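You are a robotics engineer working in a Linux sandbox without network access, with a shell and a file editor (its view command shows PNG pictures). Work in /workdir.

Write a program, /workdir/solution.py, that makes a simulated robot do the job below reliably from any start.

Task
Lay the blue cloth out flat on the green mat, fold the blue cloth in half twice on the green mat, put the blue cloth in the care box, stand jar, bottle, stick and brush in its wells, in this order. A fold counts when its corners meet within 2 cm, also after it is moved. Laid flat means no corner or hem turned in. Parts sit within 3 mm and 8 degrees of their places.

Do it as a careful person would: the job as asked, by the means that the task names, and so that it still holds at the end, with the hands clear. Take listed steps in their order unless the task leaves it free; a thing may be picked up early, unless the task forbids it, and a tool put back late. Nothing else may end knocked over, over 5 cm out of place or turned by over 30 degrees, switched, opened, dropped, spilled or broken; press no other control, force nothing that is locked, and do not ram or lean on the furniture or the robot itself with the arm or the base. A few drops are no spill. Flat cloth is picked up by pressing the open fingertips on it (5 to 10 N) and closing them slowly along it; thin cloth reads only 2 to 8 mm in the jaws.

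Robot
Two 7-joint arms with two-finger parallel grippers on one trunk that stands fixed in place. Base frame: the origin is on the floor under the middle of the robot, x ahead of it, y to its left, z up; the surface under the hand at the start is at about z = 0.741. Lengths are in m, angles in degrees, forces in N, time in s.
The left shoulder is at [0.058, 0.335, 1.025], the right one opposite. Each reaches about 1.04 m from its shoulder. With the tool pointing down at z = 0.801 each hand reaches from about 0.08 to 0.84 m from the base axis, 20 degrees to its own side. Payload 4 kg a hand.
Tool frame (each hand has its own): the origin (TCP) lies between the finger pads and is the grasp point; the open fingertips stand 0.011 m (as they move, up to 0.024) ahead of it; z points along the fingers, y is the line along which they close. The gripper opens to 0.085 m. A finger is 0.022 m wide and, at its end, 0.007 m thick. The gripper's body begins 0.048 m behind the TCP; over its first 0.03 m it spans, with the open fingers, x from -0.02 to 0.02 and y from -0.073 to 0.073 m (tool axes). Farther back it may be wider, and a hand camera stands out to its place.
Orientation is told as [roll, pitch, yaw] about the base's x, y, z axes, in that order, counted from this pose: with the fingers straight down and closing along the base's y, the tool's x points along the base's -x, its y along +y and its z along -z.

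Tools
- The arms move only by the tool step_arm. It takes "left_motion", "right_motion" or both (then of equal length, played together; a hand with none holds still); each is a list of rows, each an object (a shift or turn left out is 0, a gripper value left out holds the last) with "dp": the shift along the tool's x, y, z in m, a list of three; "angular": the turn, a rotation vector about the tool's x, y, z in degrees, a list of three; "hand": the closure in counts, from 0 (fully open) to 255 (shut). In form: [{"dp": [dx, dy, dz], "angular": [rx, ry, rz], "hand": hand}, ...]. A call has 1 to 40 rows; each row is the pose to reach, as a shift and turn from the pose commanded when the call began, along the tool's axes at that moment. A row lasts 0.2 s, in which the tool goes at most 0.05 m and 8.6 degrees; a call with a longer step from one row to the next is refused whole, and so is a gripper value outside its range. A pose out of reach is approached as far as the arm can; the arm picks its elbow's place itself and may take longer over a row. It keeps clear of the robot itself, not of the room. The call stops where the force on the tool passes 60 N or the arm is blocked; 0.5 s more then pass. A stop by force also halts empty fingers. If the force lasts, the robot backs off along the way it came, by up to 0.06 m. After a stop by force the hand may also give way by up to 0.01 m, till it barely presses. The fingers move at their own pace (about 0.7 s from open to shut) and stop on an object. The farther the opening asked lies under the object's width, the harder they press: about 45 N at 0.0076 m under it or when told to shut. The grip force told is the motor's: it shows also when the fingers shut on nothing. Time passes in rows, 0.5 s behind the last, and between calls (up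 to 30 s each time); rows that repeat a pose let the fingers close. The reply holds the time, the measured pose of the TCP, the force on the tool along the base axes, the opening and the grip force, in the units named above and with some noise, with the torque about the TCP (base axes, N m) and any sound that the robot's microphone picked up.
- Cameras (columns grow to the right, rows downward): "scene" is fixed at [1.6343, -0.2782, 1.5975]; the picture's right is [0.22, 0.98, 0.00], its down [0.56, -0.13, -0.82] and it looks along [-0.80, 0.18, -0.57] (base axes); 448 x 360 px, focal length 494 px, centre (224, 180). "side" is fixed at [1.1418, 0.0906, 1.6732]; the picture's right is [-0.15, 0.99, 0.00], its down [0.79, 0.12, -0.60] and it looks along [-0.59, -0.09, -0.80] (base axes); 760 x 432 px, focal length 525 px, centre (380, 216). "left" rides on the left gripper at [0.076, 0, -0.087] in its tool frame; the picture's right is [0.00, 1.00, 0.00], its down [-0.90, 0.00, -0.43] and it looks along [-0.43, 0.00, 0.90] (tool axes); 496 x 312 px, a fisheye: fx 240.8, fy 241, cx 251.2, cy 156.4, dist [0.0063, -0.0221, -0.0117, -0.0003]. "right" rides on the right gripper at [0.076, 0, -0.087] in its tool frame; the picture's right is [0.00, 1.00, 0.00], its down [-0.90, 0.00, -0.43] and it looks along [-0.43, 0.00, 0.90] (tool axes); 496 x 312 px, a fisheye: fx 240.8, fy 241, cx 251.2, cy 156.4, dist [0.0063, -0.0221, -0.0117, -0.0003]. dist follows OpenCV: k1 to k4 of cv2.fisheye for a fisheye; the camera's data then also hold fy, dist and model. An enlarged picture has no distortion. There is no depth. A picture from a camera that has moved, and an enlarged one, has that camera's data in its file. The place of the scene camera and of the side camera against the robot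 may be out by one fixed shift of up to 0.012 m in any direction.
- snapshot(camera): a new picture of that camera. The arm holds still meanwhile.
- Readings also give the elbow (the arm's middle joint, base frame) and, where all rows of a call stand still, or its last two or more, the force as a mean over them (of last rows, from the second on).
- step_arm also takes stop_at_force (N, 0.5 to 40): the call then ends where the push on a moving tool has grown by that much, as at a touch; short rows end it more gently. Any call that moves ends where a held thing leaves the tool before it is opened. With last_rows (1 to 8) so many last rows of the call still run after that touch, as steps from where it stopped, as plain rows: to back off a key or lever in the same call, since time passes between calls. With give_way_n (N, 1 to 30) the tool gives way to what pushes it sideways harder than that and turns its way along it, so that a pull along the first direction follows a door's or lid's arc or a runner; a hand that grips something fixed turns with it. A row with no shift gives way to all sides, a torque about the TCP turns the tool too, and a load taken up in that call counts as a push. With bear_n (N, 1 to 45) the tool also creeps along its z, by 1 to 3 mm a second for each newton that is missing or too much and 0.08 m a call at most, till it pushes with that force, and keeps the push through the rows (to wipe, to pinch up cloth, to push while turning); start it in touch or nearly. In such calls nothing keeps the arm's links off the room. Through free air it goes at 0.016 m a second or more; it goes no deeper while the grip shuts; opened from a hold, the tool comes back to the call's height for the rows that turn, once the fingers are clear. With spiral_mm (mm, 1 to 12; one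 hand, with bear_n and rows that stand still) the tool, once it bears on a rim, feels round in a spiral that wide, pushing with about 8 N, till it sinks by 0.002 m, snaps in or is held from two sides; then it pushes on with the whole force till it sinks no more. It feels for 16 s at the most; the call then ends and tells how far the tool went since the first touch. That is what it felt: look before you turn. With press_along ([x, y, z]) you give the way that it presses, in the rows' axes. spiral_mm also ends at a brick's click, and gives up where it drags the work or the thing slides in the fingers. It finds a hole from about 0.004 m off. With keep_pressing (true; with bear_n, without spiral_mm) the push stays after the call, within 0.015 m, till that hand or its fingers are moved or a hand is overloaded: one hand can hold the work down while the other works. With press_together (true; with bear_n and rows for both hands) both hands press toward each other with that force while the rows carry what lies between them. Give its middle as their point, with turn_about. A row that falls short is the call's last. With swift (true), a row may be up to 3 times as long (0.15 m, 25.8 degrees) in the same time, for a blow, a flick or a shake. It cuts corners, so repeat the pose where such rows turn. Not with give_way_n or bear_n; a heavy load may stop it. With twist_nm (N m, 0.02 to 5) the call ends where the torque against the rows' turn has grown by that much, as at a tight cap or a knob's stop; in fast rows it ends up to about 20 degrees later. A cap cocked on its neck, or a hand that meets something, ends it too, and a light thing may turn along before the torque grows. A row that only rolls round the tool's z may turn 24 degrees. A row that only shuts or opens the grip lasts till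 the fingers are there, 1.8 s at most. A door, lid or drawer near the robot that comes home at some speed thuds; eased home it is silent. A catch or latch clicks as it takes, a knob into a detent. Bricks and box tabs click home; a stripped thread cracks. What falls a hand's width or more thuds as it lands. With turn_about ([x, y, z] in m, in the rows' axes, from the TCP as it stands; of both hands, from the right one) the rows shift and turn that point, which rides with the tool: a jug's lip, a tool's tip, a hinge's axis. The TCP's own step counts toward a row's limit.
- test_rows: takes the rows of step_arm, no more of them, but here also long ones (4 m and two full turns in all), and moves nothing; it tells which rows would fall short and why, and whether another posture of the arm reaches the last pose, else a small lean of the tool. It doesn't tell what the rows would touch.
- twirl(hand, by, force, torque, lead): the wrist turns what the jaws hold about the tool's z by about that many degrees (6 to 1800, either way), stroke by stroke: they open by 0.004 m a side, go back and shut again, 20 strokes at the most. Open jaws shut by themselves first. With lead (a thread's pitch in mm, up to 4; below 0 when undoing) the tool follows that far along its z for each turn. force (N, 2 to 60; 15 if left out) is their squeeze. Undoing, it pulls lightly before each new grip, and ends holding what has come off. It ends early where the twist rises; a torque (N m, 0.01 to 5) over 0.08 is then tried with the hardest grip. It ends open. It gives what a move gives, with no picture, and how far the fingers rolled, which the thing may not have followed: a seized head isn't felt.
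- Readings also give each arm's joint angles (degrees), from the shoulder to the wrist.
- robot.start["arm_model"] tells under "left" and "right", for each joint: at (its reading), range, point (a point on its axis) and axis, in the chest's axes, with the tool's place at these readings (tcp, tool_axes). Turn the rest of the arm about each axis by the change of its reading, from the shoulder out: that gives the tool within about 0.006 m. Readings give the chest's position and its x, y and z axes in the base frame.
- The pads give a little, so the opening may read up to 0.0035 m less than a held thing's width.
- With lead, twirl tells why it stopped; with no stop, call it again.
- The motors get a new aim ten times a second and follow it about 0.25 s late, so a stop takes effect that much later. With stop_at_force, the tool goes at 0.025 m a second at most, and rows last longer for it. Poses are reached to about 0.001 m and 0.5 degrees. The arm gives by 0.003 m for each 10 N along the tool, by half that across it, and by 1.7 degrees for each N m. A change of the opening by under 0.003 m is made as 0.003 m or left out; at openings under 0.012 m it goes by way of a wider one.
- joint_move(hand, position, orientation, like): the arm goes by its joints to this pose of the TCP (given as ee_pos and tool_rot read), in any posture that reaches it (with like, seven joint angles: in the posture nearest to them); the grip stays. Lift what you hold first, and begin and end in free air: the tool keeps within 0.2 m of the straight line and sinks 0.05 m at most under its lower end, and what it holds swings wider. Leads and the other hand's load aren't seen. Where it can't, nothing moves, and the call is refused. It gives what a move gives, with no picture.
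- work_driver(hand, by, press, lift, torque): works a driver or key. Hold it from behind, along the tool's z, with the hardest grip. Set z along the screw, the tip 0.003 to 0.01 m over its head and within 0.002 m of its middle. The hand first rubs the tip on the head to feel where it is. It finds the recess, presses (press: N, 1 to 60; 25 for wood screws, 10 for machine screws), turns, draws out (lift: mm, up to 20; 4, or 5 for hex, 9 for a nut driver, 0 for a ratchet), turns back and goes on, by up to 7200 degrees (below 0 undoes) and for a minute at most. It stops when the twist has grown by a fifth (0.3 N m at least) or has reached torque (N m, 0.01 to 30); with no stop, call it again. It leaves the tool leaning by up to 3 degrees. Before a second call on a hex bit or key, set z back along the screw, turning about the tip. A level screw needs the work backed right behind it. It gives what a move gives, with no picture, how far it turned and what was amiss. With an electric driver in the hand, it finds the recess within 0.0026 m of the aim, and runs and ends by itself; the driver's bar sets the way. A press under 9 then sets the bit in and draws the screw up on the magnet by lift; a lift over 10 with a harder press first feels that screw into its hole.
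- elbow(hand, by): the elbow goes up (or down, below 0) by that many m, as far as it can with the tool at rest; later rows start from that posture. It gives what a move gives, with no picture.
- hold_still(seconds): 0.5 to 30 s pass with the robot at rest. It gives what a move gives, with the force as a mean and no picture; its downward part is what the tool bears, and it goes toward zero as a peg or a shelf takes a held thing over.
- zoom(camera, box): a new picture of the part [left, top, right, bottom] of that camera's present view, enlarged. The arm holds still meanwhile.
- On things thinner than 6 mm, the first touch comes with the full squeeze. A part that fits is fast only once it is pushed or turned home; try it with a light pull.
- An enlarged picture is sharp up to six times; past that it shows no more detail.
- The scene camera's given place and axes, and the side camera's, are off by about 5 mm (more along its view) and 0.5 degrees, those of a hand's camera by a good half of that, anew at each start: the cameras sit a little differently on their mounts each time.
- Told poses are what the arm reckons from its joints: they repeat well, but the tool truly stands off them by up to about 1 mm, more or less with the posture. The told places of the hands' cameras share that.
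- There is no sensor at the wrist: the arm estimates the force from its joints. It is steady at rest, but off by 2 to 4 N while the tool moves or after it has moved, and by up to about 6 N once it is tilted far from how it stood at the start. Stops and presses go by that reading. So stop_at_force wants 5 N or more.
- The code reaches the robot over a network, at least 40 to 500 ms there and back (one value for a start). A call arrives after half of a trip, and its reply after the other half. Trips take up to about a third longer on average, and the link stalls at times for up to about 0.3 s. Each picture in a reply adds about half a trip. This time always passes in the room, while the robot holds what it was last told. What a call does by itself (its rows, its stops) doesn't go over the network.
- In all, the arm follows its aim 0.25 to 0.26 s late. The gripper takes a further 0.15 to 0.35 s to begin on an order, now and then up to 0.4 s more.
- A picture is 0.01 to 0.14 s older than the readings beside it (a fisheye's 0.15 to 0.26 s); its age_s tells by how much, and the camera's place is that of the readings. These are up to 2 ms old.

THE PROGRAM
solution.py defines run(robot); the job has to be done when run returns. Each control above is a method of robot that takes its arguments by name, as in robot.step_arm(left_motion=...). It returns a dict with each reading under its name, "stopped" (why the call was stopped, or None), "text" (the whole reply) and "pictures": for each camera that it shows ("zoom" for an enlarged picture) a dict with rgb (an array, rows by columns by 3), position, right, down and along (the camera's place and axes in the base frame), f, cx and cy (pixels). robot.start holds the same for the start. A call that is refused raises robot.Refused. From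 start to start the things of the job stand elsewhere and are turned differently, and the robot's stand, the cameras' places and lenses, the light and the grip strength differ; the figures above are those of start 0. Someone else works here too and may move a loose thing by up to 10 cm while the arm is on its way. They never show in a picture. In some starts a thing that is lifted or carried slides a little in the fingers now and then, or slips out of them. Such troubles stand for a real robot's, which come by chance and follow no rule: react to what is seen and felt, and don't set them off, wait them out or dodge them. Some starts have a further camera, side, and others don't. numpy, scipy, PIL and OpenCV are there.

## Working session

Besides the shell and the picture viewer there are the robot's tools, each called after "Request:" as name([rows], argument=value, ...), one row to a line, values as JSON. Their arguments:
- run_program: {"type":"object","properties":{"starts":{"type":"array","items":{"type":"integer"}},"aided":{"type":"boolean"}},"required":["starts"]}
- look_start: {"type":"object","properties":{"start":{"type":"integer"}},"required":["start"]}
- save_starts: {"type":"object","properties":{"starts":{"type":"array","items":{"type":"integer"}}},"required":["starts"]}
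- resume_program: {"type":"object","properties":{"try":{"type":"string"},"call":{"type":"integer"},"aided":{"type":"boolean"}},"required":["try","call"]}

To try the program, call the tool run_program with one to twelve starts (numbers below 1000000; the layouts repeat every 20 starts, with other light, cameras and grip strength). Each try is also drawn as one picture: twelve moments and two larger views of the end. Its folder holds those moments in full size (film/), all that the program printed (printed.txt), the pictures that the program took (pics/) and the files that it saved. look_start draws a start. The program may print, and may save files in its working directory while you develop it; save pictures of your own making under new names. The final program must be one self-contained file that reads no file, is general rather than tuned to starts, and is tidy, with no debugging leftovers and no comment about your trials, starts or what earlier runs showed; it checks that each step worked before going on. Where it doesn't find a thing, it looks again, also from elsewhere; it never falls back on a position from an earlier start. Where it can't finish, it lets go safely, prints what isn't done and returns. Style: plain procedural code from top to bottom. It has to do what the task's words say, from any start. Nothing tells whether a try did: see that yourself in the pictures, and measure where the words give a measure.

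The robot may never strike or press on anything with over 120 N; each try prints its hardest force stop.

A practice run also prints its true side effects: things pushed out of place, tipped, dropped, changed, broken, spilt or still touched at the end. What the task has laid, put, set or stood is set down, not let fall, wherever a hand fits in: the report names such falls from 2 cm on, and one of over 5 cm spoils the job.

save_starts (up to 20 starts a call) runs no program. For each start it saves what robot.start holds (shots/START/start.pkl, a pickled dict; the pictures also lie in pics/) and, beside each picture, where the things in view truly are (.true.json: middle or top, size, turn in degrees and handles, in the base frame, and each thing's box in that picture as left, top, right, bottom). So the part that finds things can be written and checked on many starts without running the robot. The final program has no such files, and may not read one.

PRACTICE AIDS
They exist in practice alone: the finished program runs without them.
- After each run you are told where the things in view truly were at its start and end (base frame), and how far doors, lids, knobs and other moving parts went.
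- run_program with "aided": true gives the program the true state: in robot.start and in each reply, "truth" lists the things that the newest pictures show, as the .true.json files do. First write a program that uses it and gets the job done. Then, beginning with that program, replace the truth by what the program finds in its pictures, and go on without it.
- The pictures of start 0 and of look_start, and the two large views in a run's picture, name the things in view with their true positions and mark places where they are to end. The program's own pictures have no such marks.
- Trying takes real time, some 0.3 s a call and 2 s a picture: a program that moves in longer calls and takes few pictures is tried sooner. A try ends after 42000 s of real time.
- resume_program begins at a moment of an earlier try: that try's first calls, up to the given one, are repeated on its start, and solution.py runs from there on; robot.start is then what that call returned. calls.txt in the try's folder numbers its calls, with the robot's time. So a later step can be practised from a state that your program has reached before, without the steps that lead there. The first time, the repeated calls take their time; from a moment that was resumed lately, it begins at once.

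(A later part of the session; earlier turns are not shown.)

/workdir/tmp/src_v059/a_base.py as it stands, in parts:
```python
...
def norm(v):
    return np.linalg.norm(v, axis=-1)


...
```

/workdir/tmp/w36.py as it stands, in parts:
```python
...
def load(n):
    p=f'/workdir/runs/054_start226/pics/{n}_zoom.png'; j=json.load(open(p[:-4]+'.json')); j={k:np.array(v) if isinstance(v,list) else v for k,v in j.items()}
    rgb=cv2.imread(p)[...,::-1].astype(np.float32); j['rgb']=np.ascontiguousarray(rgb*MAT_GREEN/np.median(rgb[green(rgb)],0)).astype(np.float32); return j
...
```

```bash
cd /workdir && cat > tmp/j59.py <<'E'
import numpy as np, itertools
D={
240:([[0.691,-0.265,0.764],[0.68,-0.267,0.76],[0.689,-0.269,0.747],[0.681,-0.271,0.747]],(0.616,-0.345,-90),[[0.476,-0.273,0.773],[0.476,-0.333,0.787],[0.477,-0.383,0.779],[0.477,-0.427,0.787]]),
241:([[0.693,-0.214,0.754],[0.683,-0.219,0.754],[0.69,-0.223,0.747],[0.688,-0.217,0.747]],(0.616,-0.295,-90),[[0.477,-0.223,0.773],[0.477,-0.28,0.787],[0.478,-0.332,0.779],[0.477,-0.376,0.787]]),
242:([[0.644,-0.368,0.753],[0.63,-0.371,0.75],[0.633,-0.375,0.747],[0.637,-0.37,0.748]],(0.565,-0.445,-90),[[0.426,-0.374,0.773],[0.426,-0.433,0.787],[0.427,-0.483,0.779],[0.425,-0.528,0.787]]),
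243:([[0.64,-0.311,0.75],[0.633,-0.318,0.754],[0.636,-0.324,0.747],[0.626,-0.312,0.747]],(0.566,-0.395,-90),[[0.427,-0.323,0.773],[0.427,-0.382,0.787],[0.427,-0.432,0.779],[0.427,-0.477,0.787]]),
244:([[0.693,-0.366,0.75],[0.68,-0.37,0.75],[0.687,-0.375,0.747],[0.69,-0.367,0.748]],(0.615,-0.445,-90),[[0.477,-0.374,0.773],[0.476,-0.433,0.787],[0.477,-0.483,0.779],[0.477,-0.527,0.787]]),
245:([[0.59,-0.363,0.751],[0.578,-0.367,0.75],[0.591,-0.369,0.747],[0.588,-0.367,0.748]],(0.515,-0.445,-90),[[0.375,-0.372,0.773],[0.375,-0.431,0.787],[0.376,-0.482,0.779],[0.376,-0.527,0.787]]),
246:([[0.645,-0.366,0.751],[0.632,-0.371,0.75],[0.644,-0.372,0.747],[0.64,-0.368,0.747]],(0.566,-0.445,-90),[[0.427,-0.373,0.773],[0.427,-0.432,0.787],[0.427,-0.482,0.779],[0.427,-0.527,0.787]]),
247:([[0.691,-0.312,0.748],[0.683,-0.315,0.75],[0.686,-0.32,0.747],[0.688,-0.313,0.748]],(0.615,-0.395,-90),[[0.477,-0.323,0.773],[0.475,-0.382,0.787],[0.477,-0.433,0.779],[0.476,-0.477,0.787]]),
248:([[0.596,-0.414,0.749],[0.584,-0.418,0.751],[0.59,-0.422,0.747],[0.589,-0.418,0.747]],(0.516,-0.495,-90),[[0.377,-0.423,0.773],[0.377,-0.483,0.787],[0.377,-0.532,0.779],[0.376,-0.578,0.787]]),
249:([[0.692,-0.415,0.747],[0.68,-0.421,0.751],[0.691,-0.425,0.747],[0.69,-0.417,0.747]],(0.615,-0.495,-90),[[0.477,-0.423,0.773],[0.477,-0.483,0.787],[0.477,-0.533,0.779],[0.477,-0.578,0.787]]),
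250:([[0.795,-0.367,0.751],[0.783,-0.371,0.75],[0.793,-0.373,0.747],[0.792,-0.369,0.747]],(0.715,-0.447,-89),[[0.576,-0.378,0.773],[0.576,-0.436,0.787],[0.576,-0.487,0.779],[0.578,-0.532,0.787]]),
251:([[0.644,-0.317,0.748],[0.631,-0.32,0.75],[0.64,-0.321,0.747],[0.638,-0.318,0.747]],(0.565,-0.395,-90),[[0.425,-0.324,0.773],[0.426,-0.382,0.787],[0.426,-0.433,0.779],[0.426,-0.478,0.787]]),
}
off=np.array([[-0.14,0.070],[-0.14,0.0116],[-0.14,-0.0382],[-0.14,-0.0828]])
for s,(c,b,it) in D.items():
    c=np.array(c); g3=max(np.linalg.norm(p-q) for p,q in itertools.combinations(c,2)); g2=max(np.linalg.norm((p-q)[:2]) for p,q in itertools.combinations(c,2))
    a=np.radians(b[2]+90); R=np.array([[np.cos(a),-np.sin(a)],[np.sin(a),np.cos(a)]])
    d=(np.array(it)[:,:2]-(b[:2]+off@R.T))*1000
    print(s,'gap3d %.1f 2d %.1f'%(g3*1000,g2*1000),np.round(np.linalg.norm(d,axis=1),1),np.round(d,1).tolist())
E
python3 tmp/j59.py; for s in $(seq 240 251); do echo -n "$s: "; cat runs/059_start$s/printed.txt | head -3; echo; done; ls runs/059_start240 runs/059_start240/film
```

```text
240 gap3d 20.6 2d 11.7 [2.  0.4 1.  1.3] [[0.0, 2.0], [0.0, 0.4], [1.0, 0.2], [1.0, 0.8]]
241 gap3d 11.8 2d 11.2 [2.2 3.5 2.3 2.1] [[1.0, 2.0], [1.0, 3.4], [2.0, 1.2], [1.0, 1.8]]
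242 gap3d 14.6 2d 14.3 [1.4 1.1 2.  0.2] [[1.0, 1.0], [1.0, 0.4], [2.0, 0.2], [0.0, -0.2]]
243 gap3d 15.6 2d 15.6 [2.2 1.7 1.6 1.3] [[1.0, 2.0], [1.0, 1.4], [1.0, 1.2], [1.0, 0.8]]
244 gap3d 13.6 2d 13.6 [2.2 1.1 2.  2.2] [[2.0, 1.0], [1.0, 0.4], [2.0, 0.2], [2.0, 0.8]]
245 gap3d 13.5 2d 13.2 [3.  2.4 1.6 1.3] [[0.0, 3.0], [0.0, 2.4], [1.0, 1.2], [1.0, 0.8]]
246 gap3d 14.0 2d 13.9 [2.2 1.7 1.6 1.3] [[1.0, 2.0], [1.0, 1.4], [1.0, 1.2], [1.0, 0.8]]
247 gap3d 9.5 2d 9.4 [2.8 1.4 2.  1.3] [[2.0, 2.0], [0.0, 1.4], [2.0, 0.2], [1.0, 0.8]]
248 gap3d 12.8 2d 12.6 [2.2 1.1 1.6 0.2] [[1.0, 2.0], [1.0, 0.4], [1.0, 1.2], [0.0, -0.2]]
249 gap3d 14.0 2d 13.4 [2.8 2.  2.  2. ] [[2.0, 2.0], [2.0, 0.4], [2.0, 0.2], [2.0, -0.2]]
250 gap3d 12.7 2d 12.6 [2.6 2.2 0.7 1.6] [[2.2, 1.5], [1.2, 1.8], [0.3, 0.6], [1.5, 0.2]]
251 gap3d 13.5 2d 13.3 [1.  1.7 1.  1. ] [[0.0, 1.0], [1.0, 1.4], [1.0, 0.2], [1.0, -0.2]]
240: 
241: 
242: 
243: 
244: 
245: 
246: 
247: 
248: 
249: 
250: 
251: 
runs/059_start240:
calls.txt
film
film.png
pics
printed.txt
solution.py

runs/059_start240/film:
00_0s.png
01_21s.png
02_45s.png
03_70s.png
04_99s.png
05_127s.png
06_163s.png
07_209s.png
08_261s.png
09_348s.png
10_433s.png
11_510s.png
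```

View /workdir/runs/059_start240/film.png

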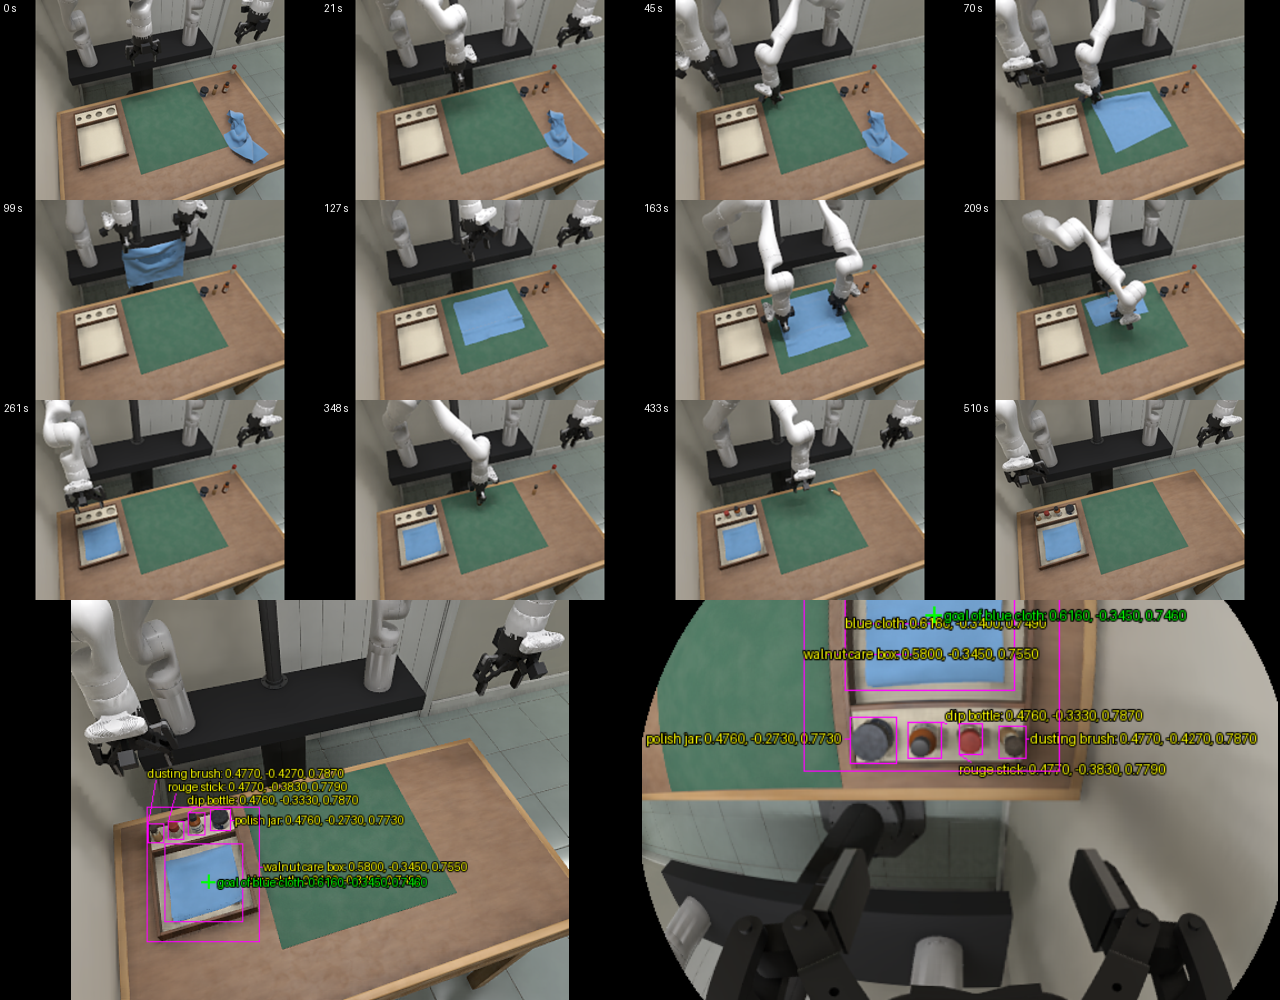

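```bash
cd /workdir && ls shots | head -30; ls shots/0 shots/0/pics 2>/dev/null; python3 - <<'E'
import json,glob
f=sorted(glob.glob('/workdir/shots/0/**/*.true.json',recursive=True))
print(f)
print(json.dumps(json.load(open(f[0])))[:3000])
E
```

```text
0
1
10
11
12
13
14
15
16
17
18
19
2
3
4
5
6
7
8
9
shots/0:
pics
start.pkl

shots/0/pics:
000_left.json
000_left.png
000_left.true.json
000_right.json
000_right.png
000_right.true.json
000_scene.json
000_scene.png
000_scene.true.json
000_side.json
000_side.png
000_side.true.json
['/workdir/shots/0/pics/000_left.true.json', '/workdir/shots/0/pics/000_right.true.json', '/workdir/shots/0/pics/000_scene.true.json', '/workdir/shots/0/pics/000_side.true.json']
{"time_s": 0.0, "things": [{"name": "blue cloth", "centre": [0.78, 0.292, 0.759], "corners": [[0.925, 0.266, 0.754], [0.91, 0.366, 0.741], [0.654, 0.3, 0.767], [0.661, 0.288, 0.741]], "top_z": 0.802, "own_corners": [[0.661, 0.288, 0.741], [0.763, 0.268, 0.741], [0.91, 0.366, 0.741], [0.758, 0.218, 0.741]], "lies_open": 0.27, "box": [219, 195, 286, 284]}, {"name": "green mat", "top": [0.61, 0.0, 0.741], "size": [0.42, 0.42], "yaw": -90.0}, {"name": "care box", "top": [0.615, -0.345, 0.746], "size": [0.2, 0.201], "yaw": -90.0}, {"name": "polish jar", "centre": [0.505, 0.228, 0.764], "size": [0.044, 0.044, 0.046], "yaw": 25.0, "tilt": 2, "foot_top_z": [0.74, 0.787], "box": [203, 104, 233, 139]}, {"name": "dip bottle", "centre": [0.521, 0.35, 0.777], "size": [0.03, 0.03, 0.074], "yaw": 100.0, "tilt": 0, "foot_top_z": [0.74, 0.814], "box": [283, 118, 307, 148]}, {"name": "rouge stick", "centre": [0.405, 0.465, 0.769], "size": [0.025, 0.025, 0.058], "yaw": -119.0, "tilt": 0, "foot_top_z": [0.74, 0.798], "box": [355, 55, 385, 75]}, {"name": "dusting brush", "centre": [0.518, 0.285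, 0.777], "size": [0.02, 0.02, 0.074], "yaw": -69.0, "tilt": 0, "foot_top_z": [0.74, 0.814], "box": [247, 119, 262, 146]}, {"name": "walnut care box", "centre": [0.58, -0.345, 0.755], "size": [0.214, 0.286, 0.03], "yaw": -90.0, "tilt": 0, "foot_top_z": [0.74, 0.77], "box": [-5, 93, 60, 212]}]}
```

```bash
cd /workdir && cat src/h_box.py src/i_things.py
```

```text
# ---------------------------------------------------------------- the box

def look_round(hint, attempt):
    """Picture of a part of the table, and its middle: first the one round the hint, then others, then all askew."""
    patches = [state['mat'] + [ahead, aside] for ahead in (-0.06, 0.2) for aside in (-0.33, 0, 0.33)]
    patch = sorted(patches, key=lambda place: norm(place - hint))[attempt % len(patches)]
    hand, other = HANDS if patch[1] > state['mat'][1] - 0.1 else HANDS[::-1]
    heading = bearing(hand, patch) + SIGN[hand] * 50 * (attempt // len(patches))
    travel({hand: look_pose(hand, above(patch), 0.42, heading), other: rest_pose(other)}, {hand: FULL}, settle=1)
    return close_up(hand, above(patch), 0.27), patch


def note_wells(pic, centre, half):
    """Take down where the picture shows the wells, if it shows their whole row."""
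    wells = {name: find_well(pic, name, centre, half) for name in WELLS}
    if any(place is None for place in wells.values()):
        return False
    gaps = np.diff(list(wells.values()), axis=0)
    if np.abs(norm(gaps) - 0.05).max() > 0.015 or norm(gaps.sum(0)) < 0.99 * norm(gaps).sum():
        return False
    state['wells'] = wells
    return True


def compartment():
    """The middle of the cloth's compartment, and the direction in which it lies from the wells."""
    first, last = state['wells']['jar'], state['wells']['brush']
    row = along(first - last)
    return (first + last) / 2 + 0.006 * row - 0.14 * square_to(row), -square_to(row)


def off_box(place):
    """How far the place lies outside the box."""
    middle, out = compartment()
    return max(abs((place - middle) @ square_to(out)) - 0.107, abs((place - middle) @ out + 0.036) - 0.143)


def ground(place):
    """Height of what a thing would rest on at this place: the table, the wells' block or the stowed cloth."""
    middle, out = compartment()
    if off_box(place) > 0:
        return 0.0
    return WELL_TOP if (place - middle) @ out < -0.103 else BOX_FLOOR + 0.008


def refine_mount(views):
    """Correct the right camera's mount and the table's height till the wells of all these views coincide."""
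    seen = []
    for pic in views:
        for k, (name, place) in enumerate(state['wells'].items()):
            place = find_well(pic, name, place, 0.03)
            if place is not None:
                place = centred(pic, place, WELLS[name], WELL_TOP)
                seen.append((pic, k, WELLS[name], rim_rays(pic, place, WELLS[name], WELL_TOP)))
    if len(seen) < 9:
        return False
    spread = np.r_[[0.002] * 3, [0.004] * 3, 0.002, 0.0003]

    def misfit(x):
        parts = [x[:8] / spread]
        for pic, k, radius, rays in seen:
            rays = Rotation.from_rotvec(pic['axes'] @ x[3:6]).apply(rays)
            points = fall_on(pic['position'] + pic['axes'] @ x[:3], rays, state['table'] + WELL_TOP + x[6])
            parts.append(0.4 * np.arcsinh((norm(points - x[8 + 2 * k:10 + 2 * k]) - radius - x[7]) / 0.0002))
        return np.concatenate(parts)

    x = least_squares(misfit, np.r_[np.zeros(8), np.ravel(list(state['wells'].values()))], x_scale=0.001).x
    peek('say', 'refined', len(seen), x[:8], float(np.median(np.abs(misfit(x)))), x[8:] - np.tile(state['mat'], 4))
    state['mount'][RIGHT] = state['mount'][RIGHT] + x[:6]
    state['table'] += x[6]
    state['wells'] = dict(zip(WELLS, x[8:].reshape(-1, 2)))
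    return True


def survey_box():
    """Find the box and look at its wells from three sides."""
    for attempt in range(12):
        if note_wells(*look_round(state['mat'] - [0, 0.3], attempt), 0.25):
            middle, views = state['wells']['bottle'], []
            for heading in (90, 10, -70):
                travel({RIGHT: reaching(RIGHT, above(middle, 0.085), heading)}, {RIGHT: FULL}, settle=2, height=0.085)
                views.append(close_up(RIGHT, above(middle, WELL_TOP), 0.3))
            if any(note_wells(pic, middle, 0.2) for pic in views) and refine_mount(views):
                return
    raise Trouble('the box was not found')


def check_box():
    """Look whether the wells are still where they were, and survey the box anew if not."""
    known = state['wells']
    if note_wells(*look_round(known['bottle'], 0), 0.25) and all(
            norm(state['wells'][name] - known[name]) < 0.008 for name in WELLS):
        state['wells'] = known
    else:
        survey_box()

# ---------------------------------------------------------------- standing the things in their wells

HOLD = 0.031            # fingertips above the foot of a standing thing
LEEWAY = 0.018          # opening beyond a thing's width
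SLANT = 55              # lean of the hand that takes a lying thing to set it up
LOW = 0.016             # its fingertips from that thing's foot
CLEAR = 0.062           # foot of a thing carried over the box: above its walls even if it slides in the fingers


def relay():
    """The place on the mat where things pass from hand to hand."""
    return on_mat([0.49, state['mat'][1] - 0.02], 0.15)


def note_things(pic, centre, half, least=0.47):
    """Take down where the picture shows the things that are not in their wells yet; tells which it shows."""
    fits = {name: find_thing(pic, name, centre, half) for name in THINGS if name not in state['done']}
    found = {name: (place, turn) for name, (merit, place, turn) in fits.items()
             if (merit > least or merit > 0.33 and norm(state['things'].get(name, [place])[0] - place) < 0.015)
             and not any(other > merit and norm(there - place) < 0.02 for other, there, _ in fits.values())}
    peek('say', 'fits', *[(name, round(float(m), 2), turn, off_truth(name, p)) for name, (m, p, turn) in fits.items() if m > 0.3])
    state['things'].update(found)
    return found


def room(name, places, heading, extent):
    """The least gap between the other things and an oblong of this extent at any of these places."""
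    axes = np.array([unit(heading), unit(heading + 90)])
    return min([norm(np.maximum(np.abs((there - np.atleast_2d(places)) @ axes.T) - extent, 0)).min()
                - (width_of(other) if turn is None else height_of(other)) / 2
                for other, (there, turn) in state['things'].items() if other != name] + [0.02])


def hold_pose(hand, name, place, heading, lean=0, foot=0.0):
    """Pose that holds the thing standing at this place."""
    q = make_pose(hand, above(place, foot + HOLD + 0.012), heading, lean * unit(heading))
    return backed(q, tips_ahead(width_of(name)) - TIP - 0.012)


def roomy_pose(hand, name, place):
    """The hold on a standing thing that also reaches the relay place and leaves the fingers most room, if any."""
    best, choice = -np.inf, None
    for heading in bearing(hand, place) + np.arange(-90, 91, 10):
        leans = [lean for lean in sorted(range(-39, 40, 3), key=abs)
                 if all(within_reach(hand, hold_pose(hand, name, p, heading, lean)) for p in (place, relay()))]
        if leans:
            merit = room(name, place, heading, [0.014, (width_of(name) + LEEWAY) / 2 + 0.02])
            merit -= 0.0005 * abs(leans[0]) + 0.00002 * abs(heading - bearing(hand, place))
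            if merit > best:
                best, choice = merit, hold_pose(hand, name, place, heading, leans[0], ground(place))
    return choice


def has(hand, name):
    """Whether the shut fingers hold the thing by its body or by its two ends."""
    return min(abs(reading(hand, 'grip_width') - span) for span in (width_of(name), height_of(name))) < 0.005


def laden(hand):
    """Whether the shut fingers hold any part of a thing."""
    return reading(hand, 'grip_width') > 0.012


def take(hand, name, q):
    """Come down round the thing and shut the fingers on it; tells whether they have it."""
    lying = state['things'][name][1] is not None
    go(hand, raised(hand, q, width_of(name) + 0.01 if lying else height_of(name) - HOLD + 0.01), speed=0.1)
    if not go(hand, q, speed=0.05, stop_at_force=8):
        if not lying or pose(hand)[2] > q[2] + 0.016:
            return False
        go(hand, shifted(pose(hand), 0, 0, 0.004), speed=0.05)
    set_grip([hand], 0)
    peek('say', 'take', hand, name, reading(hand, 'grip_width'), pose(hand)[2] - q[2], off_truth(name, q))
    return has(hand, name)


def release(hand, name):
    set_grip([hand], (reading(hand, 'grip_width') if has(hand, name) else width_of(name)) + 0.01)
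    go(hand, backed(pose(hand), 0.065), speed=0.12)


def bring(hand, name, goal):
    """Carry the thing low to a pose, round the other things or else over them; tells whether it is still held."""
    start, lying = pose(hand), state['things'][name][1] is not None
    extent = [0.055, 0.055] if lying else [width_of(name) / 2, width_of(name) / 2 + 0.016]
    vias = [start[:2] + far * unit(way) for far in (0.002, 0.05, 0.1, 0.2) for way in range(0, 360, 15)]
    vias = [via for via in vias if on_table(via) and 0.005 < room(
        name, np.vstack([np.linspace(start[:2], via, 20), np.linspace(via, goal[:2], 40)]), start[3], extent)]
    via = min(vias, key=lambda via: norm(via - start[:2]) + norm(goal[:2] - via), default=start[:2])
    turn_at = np.r_[via, start[2:]]
    way = np.vstack([np.linspace(start, turn_at, 5), np.linspace(turn_at, goal, 16)[1:]])
    feet = np.interp([off_box(q[:2]) for q in way], [0.06, 0.11], [CLEAR, 0.02]) if vias else 0.105
    way[:, 2] = np.maximum(way[:, 2], state['table'] + feet + (0.004 if lying else HOLD))
    go(hand, *way, goal, speed=0.15, settle=1)
    return laden(hand)


def set_down(hand, name, q):
    if bring(hand, name, shifted(q, 0, 0, 0.04)):
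        go(hand, shifted(q, 0, 0, -0.002), speed=0.015, stop_at_force=6)


def pass_on(hand, name):
    """Stand the thing on the relay place."""
    q = pose(hand)
    set_down(hand, name, hold_pose(hand, name, relay(), q[3], q[4:] @ unit(q[3]), 0.001))


def turn_round(hand, name):
    """Lay the lying thing on the relay place, square to the right arm."""
    q, out = pose(hand), bearing(hand, relay())
    heading = out + wrap(2 * (bearing(RIGHT, relay()) + 90 - out)) / 2
    lean = (q[4:] @ unit(q[3])) * unit(heading)
    q = make_pose(hand, above(relay(), 0.003 + 0.0002 * norm(lean)), heading, lean)
    set_down(hand, name, backed(q, tips_ahead(reading(hand, 'grip_width')) - TIP))


def set_upright(hand, name):
    """Swing the lying thing up by a right angle and stand it on the mat."""
    q = pose(hand)
    end = np.r_[above(q, LOW), q[3], (SLANT - 90) * unit(q[3])]
    go(hand, shifted(q, 0, 0, 0.025), shifted(end, 0, 0, 0.025), shifted(end, 0, 0, 0.012), speed=0.1)
    if laden(hand):
        go(hand, shifted(end, 0, 0, -0.008), speed=0.012, stop_at_force=5)


def seat(name):
    """Feel the held thing down into its well; tells whether it went in."""
    q = hold_pose(RIGHT, name, state['wells'][name], pose(RIGHT)[3], foot=WELL_FLOOR)
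    depth = WELL_TOP - WELL_FLOOR
    if not (has(RIGHT, name) and go(RIGHT, shifted(q, 0, 0, CLEAR - WELL_FLOOR), speed=0.1, settle=2)):
        return False
    go(RIGHT, shifted(q, 0, 0, depth + 0.025), speed=0.03, settle=1)
    peek('say', 'aim', name, pose(RIGHT)[:2] - q[:2], off_truth(name, q), well_error(name))
    go(RIGHT, shifted(q, 0, 0, -0.002), speed=0.012, stop_at_force=6)
    peek('say', 'down', pose(RIGHT)[:3] - q[:3], reading(RIGHT, 'contact_force'))
    if has(RIGHT, name) and pose(RIGHT)[2] > q[2] + depth - 0.007:
        step({RIGHT: [pose(RIGHT)] * 2}, bear_n=8, spiral_mm=3)
        peek('say', 'spiral', pose(RIGHT)[:3] - q[:3], state['now']['stopped'])
    return has(RIGHT, name) and pose(RIGHT)[2] < q[2] + depth - 0.007


def follow_well(pic, name, play):
    """Move what is known of the box to where the picture shows this thing's well, within so much of its old place."""
    well = state['wells'][name]
    place = find_well(pic, name, well, WELLS[name] + play)
    state['well lost'] = place is None
    if place is not None:
        shift = centred(pic, place, WELLS[name], WELL_TOP) - well
        state['wells'] = {other: there + shift for other, there in state['wells'].items()}
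        state['things'].update({other: (state['wells'][other], None) for other in state['done']})
        peek('say', 'well', play, shift)


def put_in_well(hand, name):
    """Centre the held thing by a second, crosswise grip, bring it beside its well, look, and put it in."""
    well, out = state['wells'][name], compartment()[1]
    q = make_pose(hand, [*state['things'][name][0], pose(hand)[2]], angle(out) + 90)
    set_grip([hand], width_of(name) + 0.01)
    go(hand, q, spin=80, speed=0.1, settle=1)
    set_grip([hand], 0)
    if not has(hand, name):
        return
    raise_elbows([hand])
    beside = hold_pose(hand, name, well + 0.065 * out - 0.01 * square_to(out), q[3], foot=CLEAR)
    if not bring(hand, name, beside):
        return
    follow_well(close_up(hand, above(well, WELL_TOP), 0.05), name, 0.02)
    if (state['well lost'] or not seat(name)) and laden(hand):
        go(hand, hold_pose(hand, name, pose(hand), q[3], foot=CLEAR), beside, speed=0.08)
        pass_on(hand, name)


def in_well(name):
    """Whether the right hand, from over the well, sees the thing's top right above it."""
    well, (top, radius, _) = state['wells'][name], THINGS[name][-1]
    travel({RIGHT: hold_pose(RIGHT, name, well, pose(RIGHT)[3], foot=0.085)}, {RIGHT: 0.06}, settle=1, height=0.11)
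    pic = close_up(RIGHT, above(well, 0.05), 0.06)
    place = centred(pic, well, radius, WELL_FLOOR + top)
    places = grid(well, 0.045, CELL)
    head = band_maps(plan(pic, places, WELL_FLOOR + top), name)[len(THINGS[name])]
    fill = head[norm(places - well) < 0.7 * radius].mean()
    peek('say', 'in well', name, fill, place - well, off_truth(name, well))
    return fill > 0.5 and norm(place - well) < 0.005


def off_walls(tip, heading, span):
    """How far the fingers keep from the box's walls when they are open round a thing of this span."""
    middle, out = compartment()
    corners = tip + np.array([side * 0.011 * unit(heading) + finger * (span / 2 + gap) * unit(heading + 90)
                              for side in (-1, 1) for finger in (-1, 1) for gap in (0.005, 0.012, 0.019)])
    ahead, aside = np.array([out, square_to(out)]) @ (corners - middle).T
    return np.max([0.1 - np.maximum(abs(ahead), abs(aside)), abs(aside) - 0.107, abs(ahead + 0.036) - 0.143], 0).min()


def lying_grip(hand, name):
    """Pose and span of a grip on the lying thing: across its body or, where a wall is in the way, by its ends."""
    place, turn = state['things'][name]
    body = place + (0.026 - height_of(name) / 2) * unit(turn)
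    grips = [(centre + slide * unit(heading), heading, span)
             for centre, heading, span in ((body, turn, width_of(name)), (place, turn + 90, height_of(name)))
             for slide in (0, -0.007, 0.007)]
    tip, heading, span = max(grips, key=lambda grip: min(off_walls(*grip), 0.003) * (ground(place) < WELL_TOP))
    out = bearing(hand, place) - 20 * SIGN[hand]
    q = reaching(hand, above(tip, max(ground(place) - 0.004, 0.003)), out + wrap(2 * (heading - out)) / 2)
    return backed(q, tips_ahead(span) - TIP), span


def next_move(name):
    """The hand that is to take the thing, its pose (None if it cannot reach), the grip's span and what comes then."""
    place, turn = state['things'][name]
    hand = RIGHT if place[1] < relay()[1] + 0.06 else LEFT
    if turn is None:
        q = hold_pose(RIGHT, name, place, 0, foot=ground(place))
        if room(name, place, 0, [0.05, 0.05]) > 0.01 and within_reach(RIGHT, shifted(q, 0, 0, 0.1)):
            return RIGHT, q, width_of(name), put_in_well
        return hand, roomy_pose(hand, name, place), width_of(name), pass_on
    foot = place - unit(turn) * height_of(name) / 2
    q = make_pose(RIGHT, above(foot + LOW * unit(turn), PAD), turn + 180, -SLANT * unit(turn))
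    if norm(place - relay()) < 0.08 and abs(abs(q[3] - bearing(RIGHT, place)) - 90) < 25 and within_reach(RIGHT, q):
        return RIGHT, q, width_of(name), set_upright
    return hand, *lying_grip(hand, name), turn_round


def reach_over(name):
    """Bring an open hand over the thing, searching for it if need be; tells the next move, or None."""
    hint, searches = state['things'].get(name, [state['mat'] + [0, 0.3]])[0], 0
    for _ in range(20):
        if name not in state['things']:
            note_things(*look_round(hint, searches), 0.25, 0.47 if searches < 6 else 0.4)
            searches += 1
            continue
        place, turn = state['things'][name]
        hand, q, span, action = next_move(name)
        if q is None:
            return None
        hover = raised(hand, q, 0.075) if turn is None else reaching(hand, above(place, 0.11), q[3])
        other = other_than(hand)
        opening = span + LEEWAY + (0 if turn is None else 0.006)
        travel({hand: hover, other: rest_pose(other)}, grip={hand: opening}, settle=2, height=0.13)
        pic = close_up(hand, above(place, 0.03), 0.3)
        if name not in note_things(pic, place, 0.16):
            del state['things'][name]
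            continue
        seen, lying = state['things'][name]
        if lying is None:
            top, radius, _ = THINGS[name][-1]
            seen = centred(pic, seen, radius, ground(seen) + top)
            state['things'][name] = seen, None
        same_way = (lying is None) == (turn is None) and abs(wrap((lying or 0) - (turn or 0))) < 15
        if same_way and norm(seen - place) < 0.015:
            raise_elbows([hand])
            return hand, shifted(q, *(seen - place)), action
    return None


def stand_in_well(name):
    """Work the thing, wherever and however it lies, into the right hand and from there into its well."""
    for _ in range(16):
        if state['well lost']:
            follow_well(look_round(state['wells'][name], 0)[0], name, 0.13)
        found = reach_over(name)
        if found is None:
            break
        hand, q, action = found
        if take(hand, name, q):
            action(hand, name)
        else:
            state['missed'].append((name, *state['things'][name]))
        release(hand, name)
        state['things'][name] = backed(pose(hand), -0.065)[:2], None
        if action == put_in_well and norm(pose(hand)[:2] - state['wells'][name]) < 0.08 and in_well(name):
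            state['things'][name] = state['wells'][name], None
            state['done'].append(name)
            return
    raise Trouble(f'the {name} could not be stood in its well')


def fill_wells():
    """Stand the things in their wells in their order, and look at each of them again when all are in."""
    check_box()
    for name in THINGS:
        stand_in_well(name)
    for name in THINGS:
        if not in_well(name):
            state['done'].remove(name)
            stand_in_well(name)
```

```bash
cd /workdir && cat tmp/w30.py | head -40; grep -n "zoom\|snapshot" runs/059_start240/calls.txt | sed -n 1,60p | cut -c1-100; ls runs/059_start240/pics | head -100 | tr '\n' ' '
```

```text
# contact sheet of a final-build try's pictures: python3 tmp/w30.py RUN START t0 t1 [W] [COLS]
import sys,glob,os,cv2,numpy as np,json
run,start,t0,t1=sys.argv[1],sys.argv[2],float(sys.argv[3]),float(sys.argv[4]); W=int(sys.argv[5]) if len(sys.argv)>5 else 300; C=int(sys.argv[6]) if len(sys.argv)>6 else 5
d=f'/workdir/runs/{int(run):03d}_start{start}'
calls=[l.split() for l in open(d+'/calls.txt')]; calls=[(int(c[0]),float(c[1])) for c in calls if c[3] in('zoom','snapshot')]
pics=[p for p in sorted(glob.glob(d+'/pics/*.png'),key=lambda p:int(os.path.basename(p).split('_')[0])) if not os.path.basename(p).startswith('000')]
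assert len(pics)==len(calls),(len(pics),len(calls))
T=[]
for (n,t),p in zip(calls,pics):
    if t0<=t<=t1:
        im=cv2.imread(p); s=W/max(im.shape[:2]); im=cv2.resize(im,None,fx=s,fy=s,interpolation=cv2.INTER_AREA); o=np.zeros((W,W,3),np.uint8); o[:im.shape[0],:im.shape[1]]=im[:W,:W]
        cv2.putText(o,f'{n} {t:.0f}s {os.path.basename(p)[:3]}',(3,14),0,0.5,(0,255,255),1); T.append(o)
T+=[np.zeros((W,W,3),np.uint8)]*(-len(T)%C)
cv2.imwrite('/workdir/tmp/t.png',np.vstack([np.hstack(T[i:i+C]) for i in range(0,len(T),C)])); print(len(T))
2:2 5.1 s snapshot
3:3 5.3 s snapshot
5:5 7.8 s snapshot
6:6 8.0 s snapshot
8:8 10.8 s snapshot
9:9 11.0 s snapshot
13:13 17.6 s zoom
17:17 23.2 s zoom
19:19 25.6 s zoom
21:21 28.1 s zoom
22:22 28.5 s snapshot
24:24 31.2 s zoom
34:34 51.9 s zoom
35:35 52.1 s snapshot
36:36 52.3 s snapshot
38:38 55.5 s zoom
48:48 76.8 s zoom
63:63 112.5 s zoom
71:71 126.8 s zoom
78:78 141.4 s zoom
85:85 157.3 s zoom
97:97 185.0 s zoom
104:104 197.1 s zoom
110:110 210.4 s zoom
121:121 238.6 s zoom
128:128 251.1 s snapshot
133:133 261.4 s zoom
135:135 263.1 s zoom
137:137 265.1 s zoom
139:139 268.4 s zoom
148:148 286.8 s zoom
157:157 302.7 s zoom
164:164 315.5 s zoom
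166:166 318.3 s zoom
175:175 337.9 s zoom
184:184 354.1 s zoom
191:191 366.0 s zoom
193:193 368.9 s zoom
202:202 388.7 s zoom
210:210 402.7 s zoom
217:217 415.0 s zoom
219:219 417.9 s zoom
228:228 432.7 s zoom
230:230 435.4 s zoom
232:232 438.3 s zoom
241:241 456.9 s zoom
243:243 459.2 s zoom
252:252 476.1 s zoom
260:260 490.3 s zoom
267:267 502.3 s zoom
269:269 504.1 s zoom
271:271 505.4 s zoom
273:273 506.8 s zoom
275:275 508.1 s zoom
000_left.json 000_left.png 000_right.json 000_right.png 000_scene.json 000_scene.png 000_side.json 000_side.png 003_left.json 003_left.png 004_right.json 004_right.png 006_left.json 006_left.png 007_right.json 007_right.png 010_left.json 010_left.png 011_right.json 011_right.png 016_zoom.json 016_zoom.png 021_zoom.json 021_zoom.png 023_zoom.json 023_zoom.png 026_zoom.json 026_zoom.png 027_scene.json 027_scene.png 029_zoom.json 029_zoom.png 042_zoom.json 042_zoom.png 043_right.json 043_right.png 044_scene.json 044_scene.png 046_zoom.json 046_zoom.png 060_zoom.json 060_zoom.png 080_zoom.json 080_zoom.png 090_zoom.json 090_zoom.png 098_zoom.json 098_zoom.png 107_zoom.json 107_zoom.png 122_zoom.json 122_zoom.png 130_zoom.json 130_zoom.png 137_zoom.json 137_zoom.png 150_zoom.json 150_zoom.png 158_right.json 158_right.png 164_zoom.json 164_zoom.png 166_zoom.json 166_zoom.png 168_zoom.json 168_zoom.png 170_zoom.json 170_zoom.png 180_zoom.json 180_zoom.png 190_zoom.json 190_zoom.png 198_zoom.json 198_zoom.png 200_zoom.json 200_zoom.png 210_zoom.json 210_zoom.png 220_zoom.json 220_zoom.png 227_zoom.json 227_zoom.png 230_zoom.json 230_zoom.png 240_zoom.json 240_zoom.png 248_zoom.json 248_zoom.png 256_zoom.json 256_zoom.png 258_zoom.json 258_zoom.png 268_zoom.json 268_zoom.png 270_zoom.json 270_zoom.png 272_zoom.json 272_zoom.png 282_zoom.json 282_zoom.png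 
```

```bash
cd /workdir && python3 tmp/w30.py 59 240 140 266 400 4
```

```text
12
```

View /workdir/tmp/t.png

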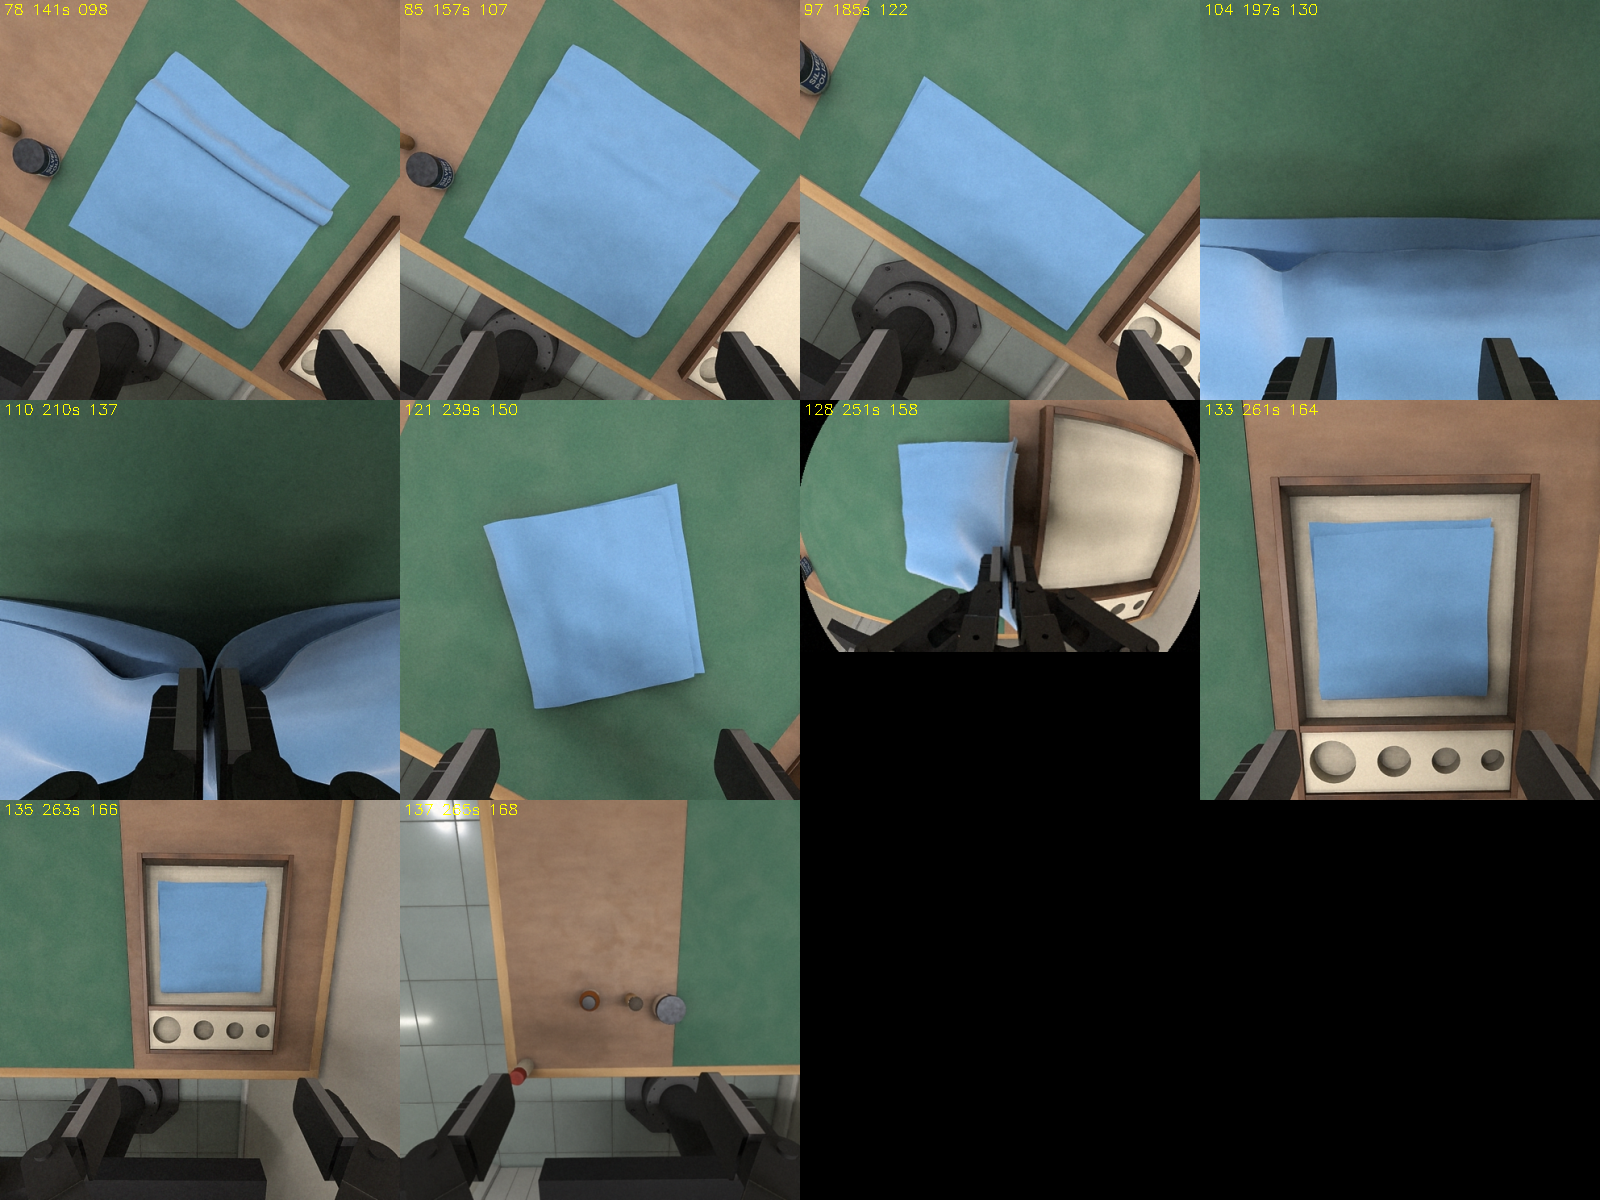

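```bash
cd /workdir && sed -n 1,130p runs/059_start242/calls.txt | cut -c1-110 | sed -n 60,130p; head -c 600 runs/059_start242/pics/016_zoom.json
```

```text
60 115.3 s step_arm
61 116.6 s step_arm
62 118.4 s step_arm
63 121.8 s step_arm
64 123.3 s step_arm
65 126.4 s step_arm
66 126.6 s zoom
67 129.8 s step_arm
68 131.0 s step_arm
69 132.2 s step_arm
70 136.2 s step_arm
71 137.3 s step_arm
72 138.4 s step_arm
73 141.5 s step_arm
74 141.7 s zoom
75 144.8 s step_arm
76 146.3 s step_arm
77 147.5 s step_arm
78 155.9 s step_arm
79 157.0 s step_arm
80 159.0 s step_arm
81 160.8 s step_arm
82 163.9 s step_arm
83 165.3 s step_arm
84 167.3 s step_arm
85 171.0 s step_arm
86 171.1 s zoom
87 174.7 s step_arm
88 176.7 s step_arm
89 178.1 s step_arm
90 179.3 s step_arm
91 181.0 s step_arm
92 182.9 s step_arm
93 183.0 s zoom
94 184.1 s step_arm
95 185.3 s step_arm
96 186.6 s step_arm
97 194.8 s step_arm
98 196.4 s step_arm
99 196.5 s zoom
100 197.6 s step_arm
101 198.9 s step_arm
102 207.1 s step_arm
103 208.1 s step_arm
104 210.8 s step_arm
105 214.4 s step_arm
106 217.8 s step_arm
107 219.2 s step_arm
108 221.5 s step_arm
109 224.5 s step_arm
110 224.7 s zoom
111 227.2 s step_arm
112 228.4 s step_arm
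113 229.6 s step_arm
114 231.3 s step_arm
115 233.3 s step_arm
116 237.7 s step_arm
117 237.8 s snapshot
118 242.7 s step_arm
119 244.8 s step_arm
120 246.4 s step_arm
121 248.1 s step_arm
122 248.2 s zoom
123 249.8 s step_arm
124 250.0 s zoom
125 251.9 s step_arm
126 252.1 s zoom
127 255.2 s step_arm
128 255.4 s zoom
129 257.5 s step_arm
130 259.2 s step_armhead: cannot open 'runs/059_start242/pics/016_zoom.json' for reading: No such file or directory
```

```bash
cd /workdir && cat > tmp/w50.py <<'E'
# flat / double / quarter / stowed / end sheet: python3 tmp/w50.py RUN starts...
import sys,glob,os,cv2,numpy as np
run=int(sys.argv[1]); W=260; rows=[]
for start in sys.argv[2:]:
    d=f'/workdir/runs/{run:03d}_start{start}'
    pics=[p for p in sorted(glob.glob(d+'/pics/*.png'),key=lambda p:int(os.path.basename(p).split('_')[0])) if not os.path.basename(p).startswith('000')]
    k=max(i for i,p in enumerate(pics) if p.endswith('_right.png'))
    T=[]
    for p in [pics[k-6],pics[k-5],pics[k-4],pics[k-1],pics[k+1],pics[-3]]:
        im=cv2.imread(p); s=W/max(im.shape[:2]); im=cv2.resize(im,None,fx=s,fy=s,interpolation=cv2.INTER_AREA); o=np.zeros((W,W,3),np.uint8); o[:im.shape[0],:im.shape[1]]=im[:W,:W]
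        cv2.putText(o,f'{start} {os.path.basename(p)[:3]}',(3,14),0,0.5,(0,255,255),1); T.append(o)
    rows.append(np.hstack(T))
cv2.imwrite('/workdir/tmp/t.png',np.vstack(rows))
E
python3 tmp/w50.py 59 241 242 243 244 245 246; cp tmp/t.png tmp/t1.png; python3 tmp/w50.py 59 247 248 249 250 251
```

```text
(no output)
```

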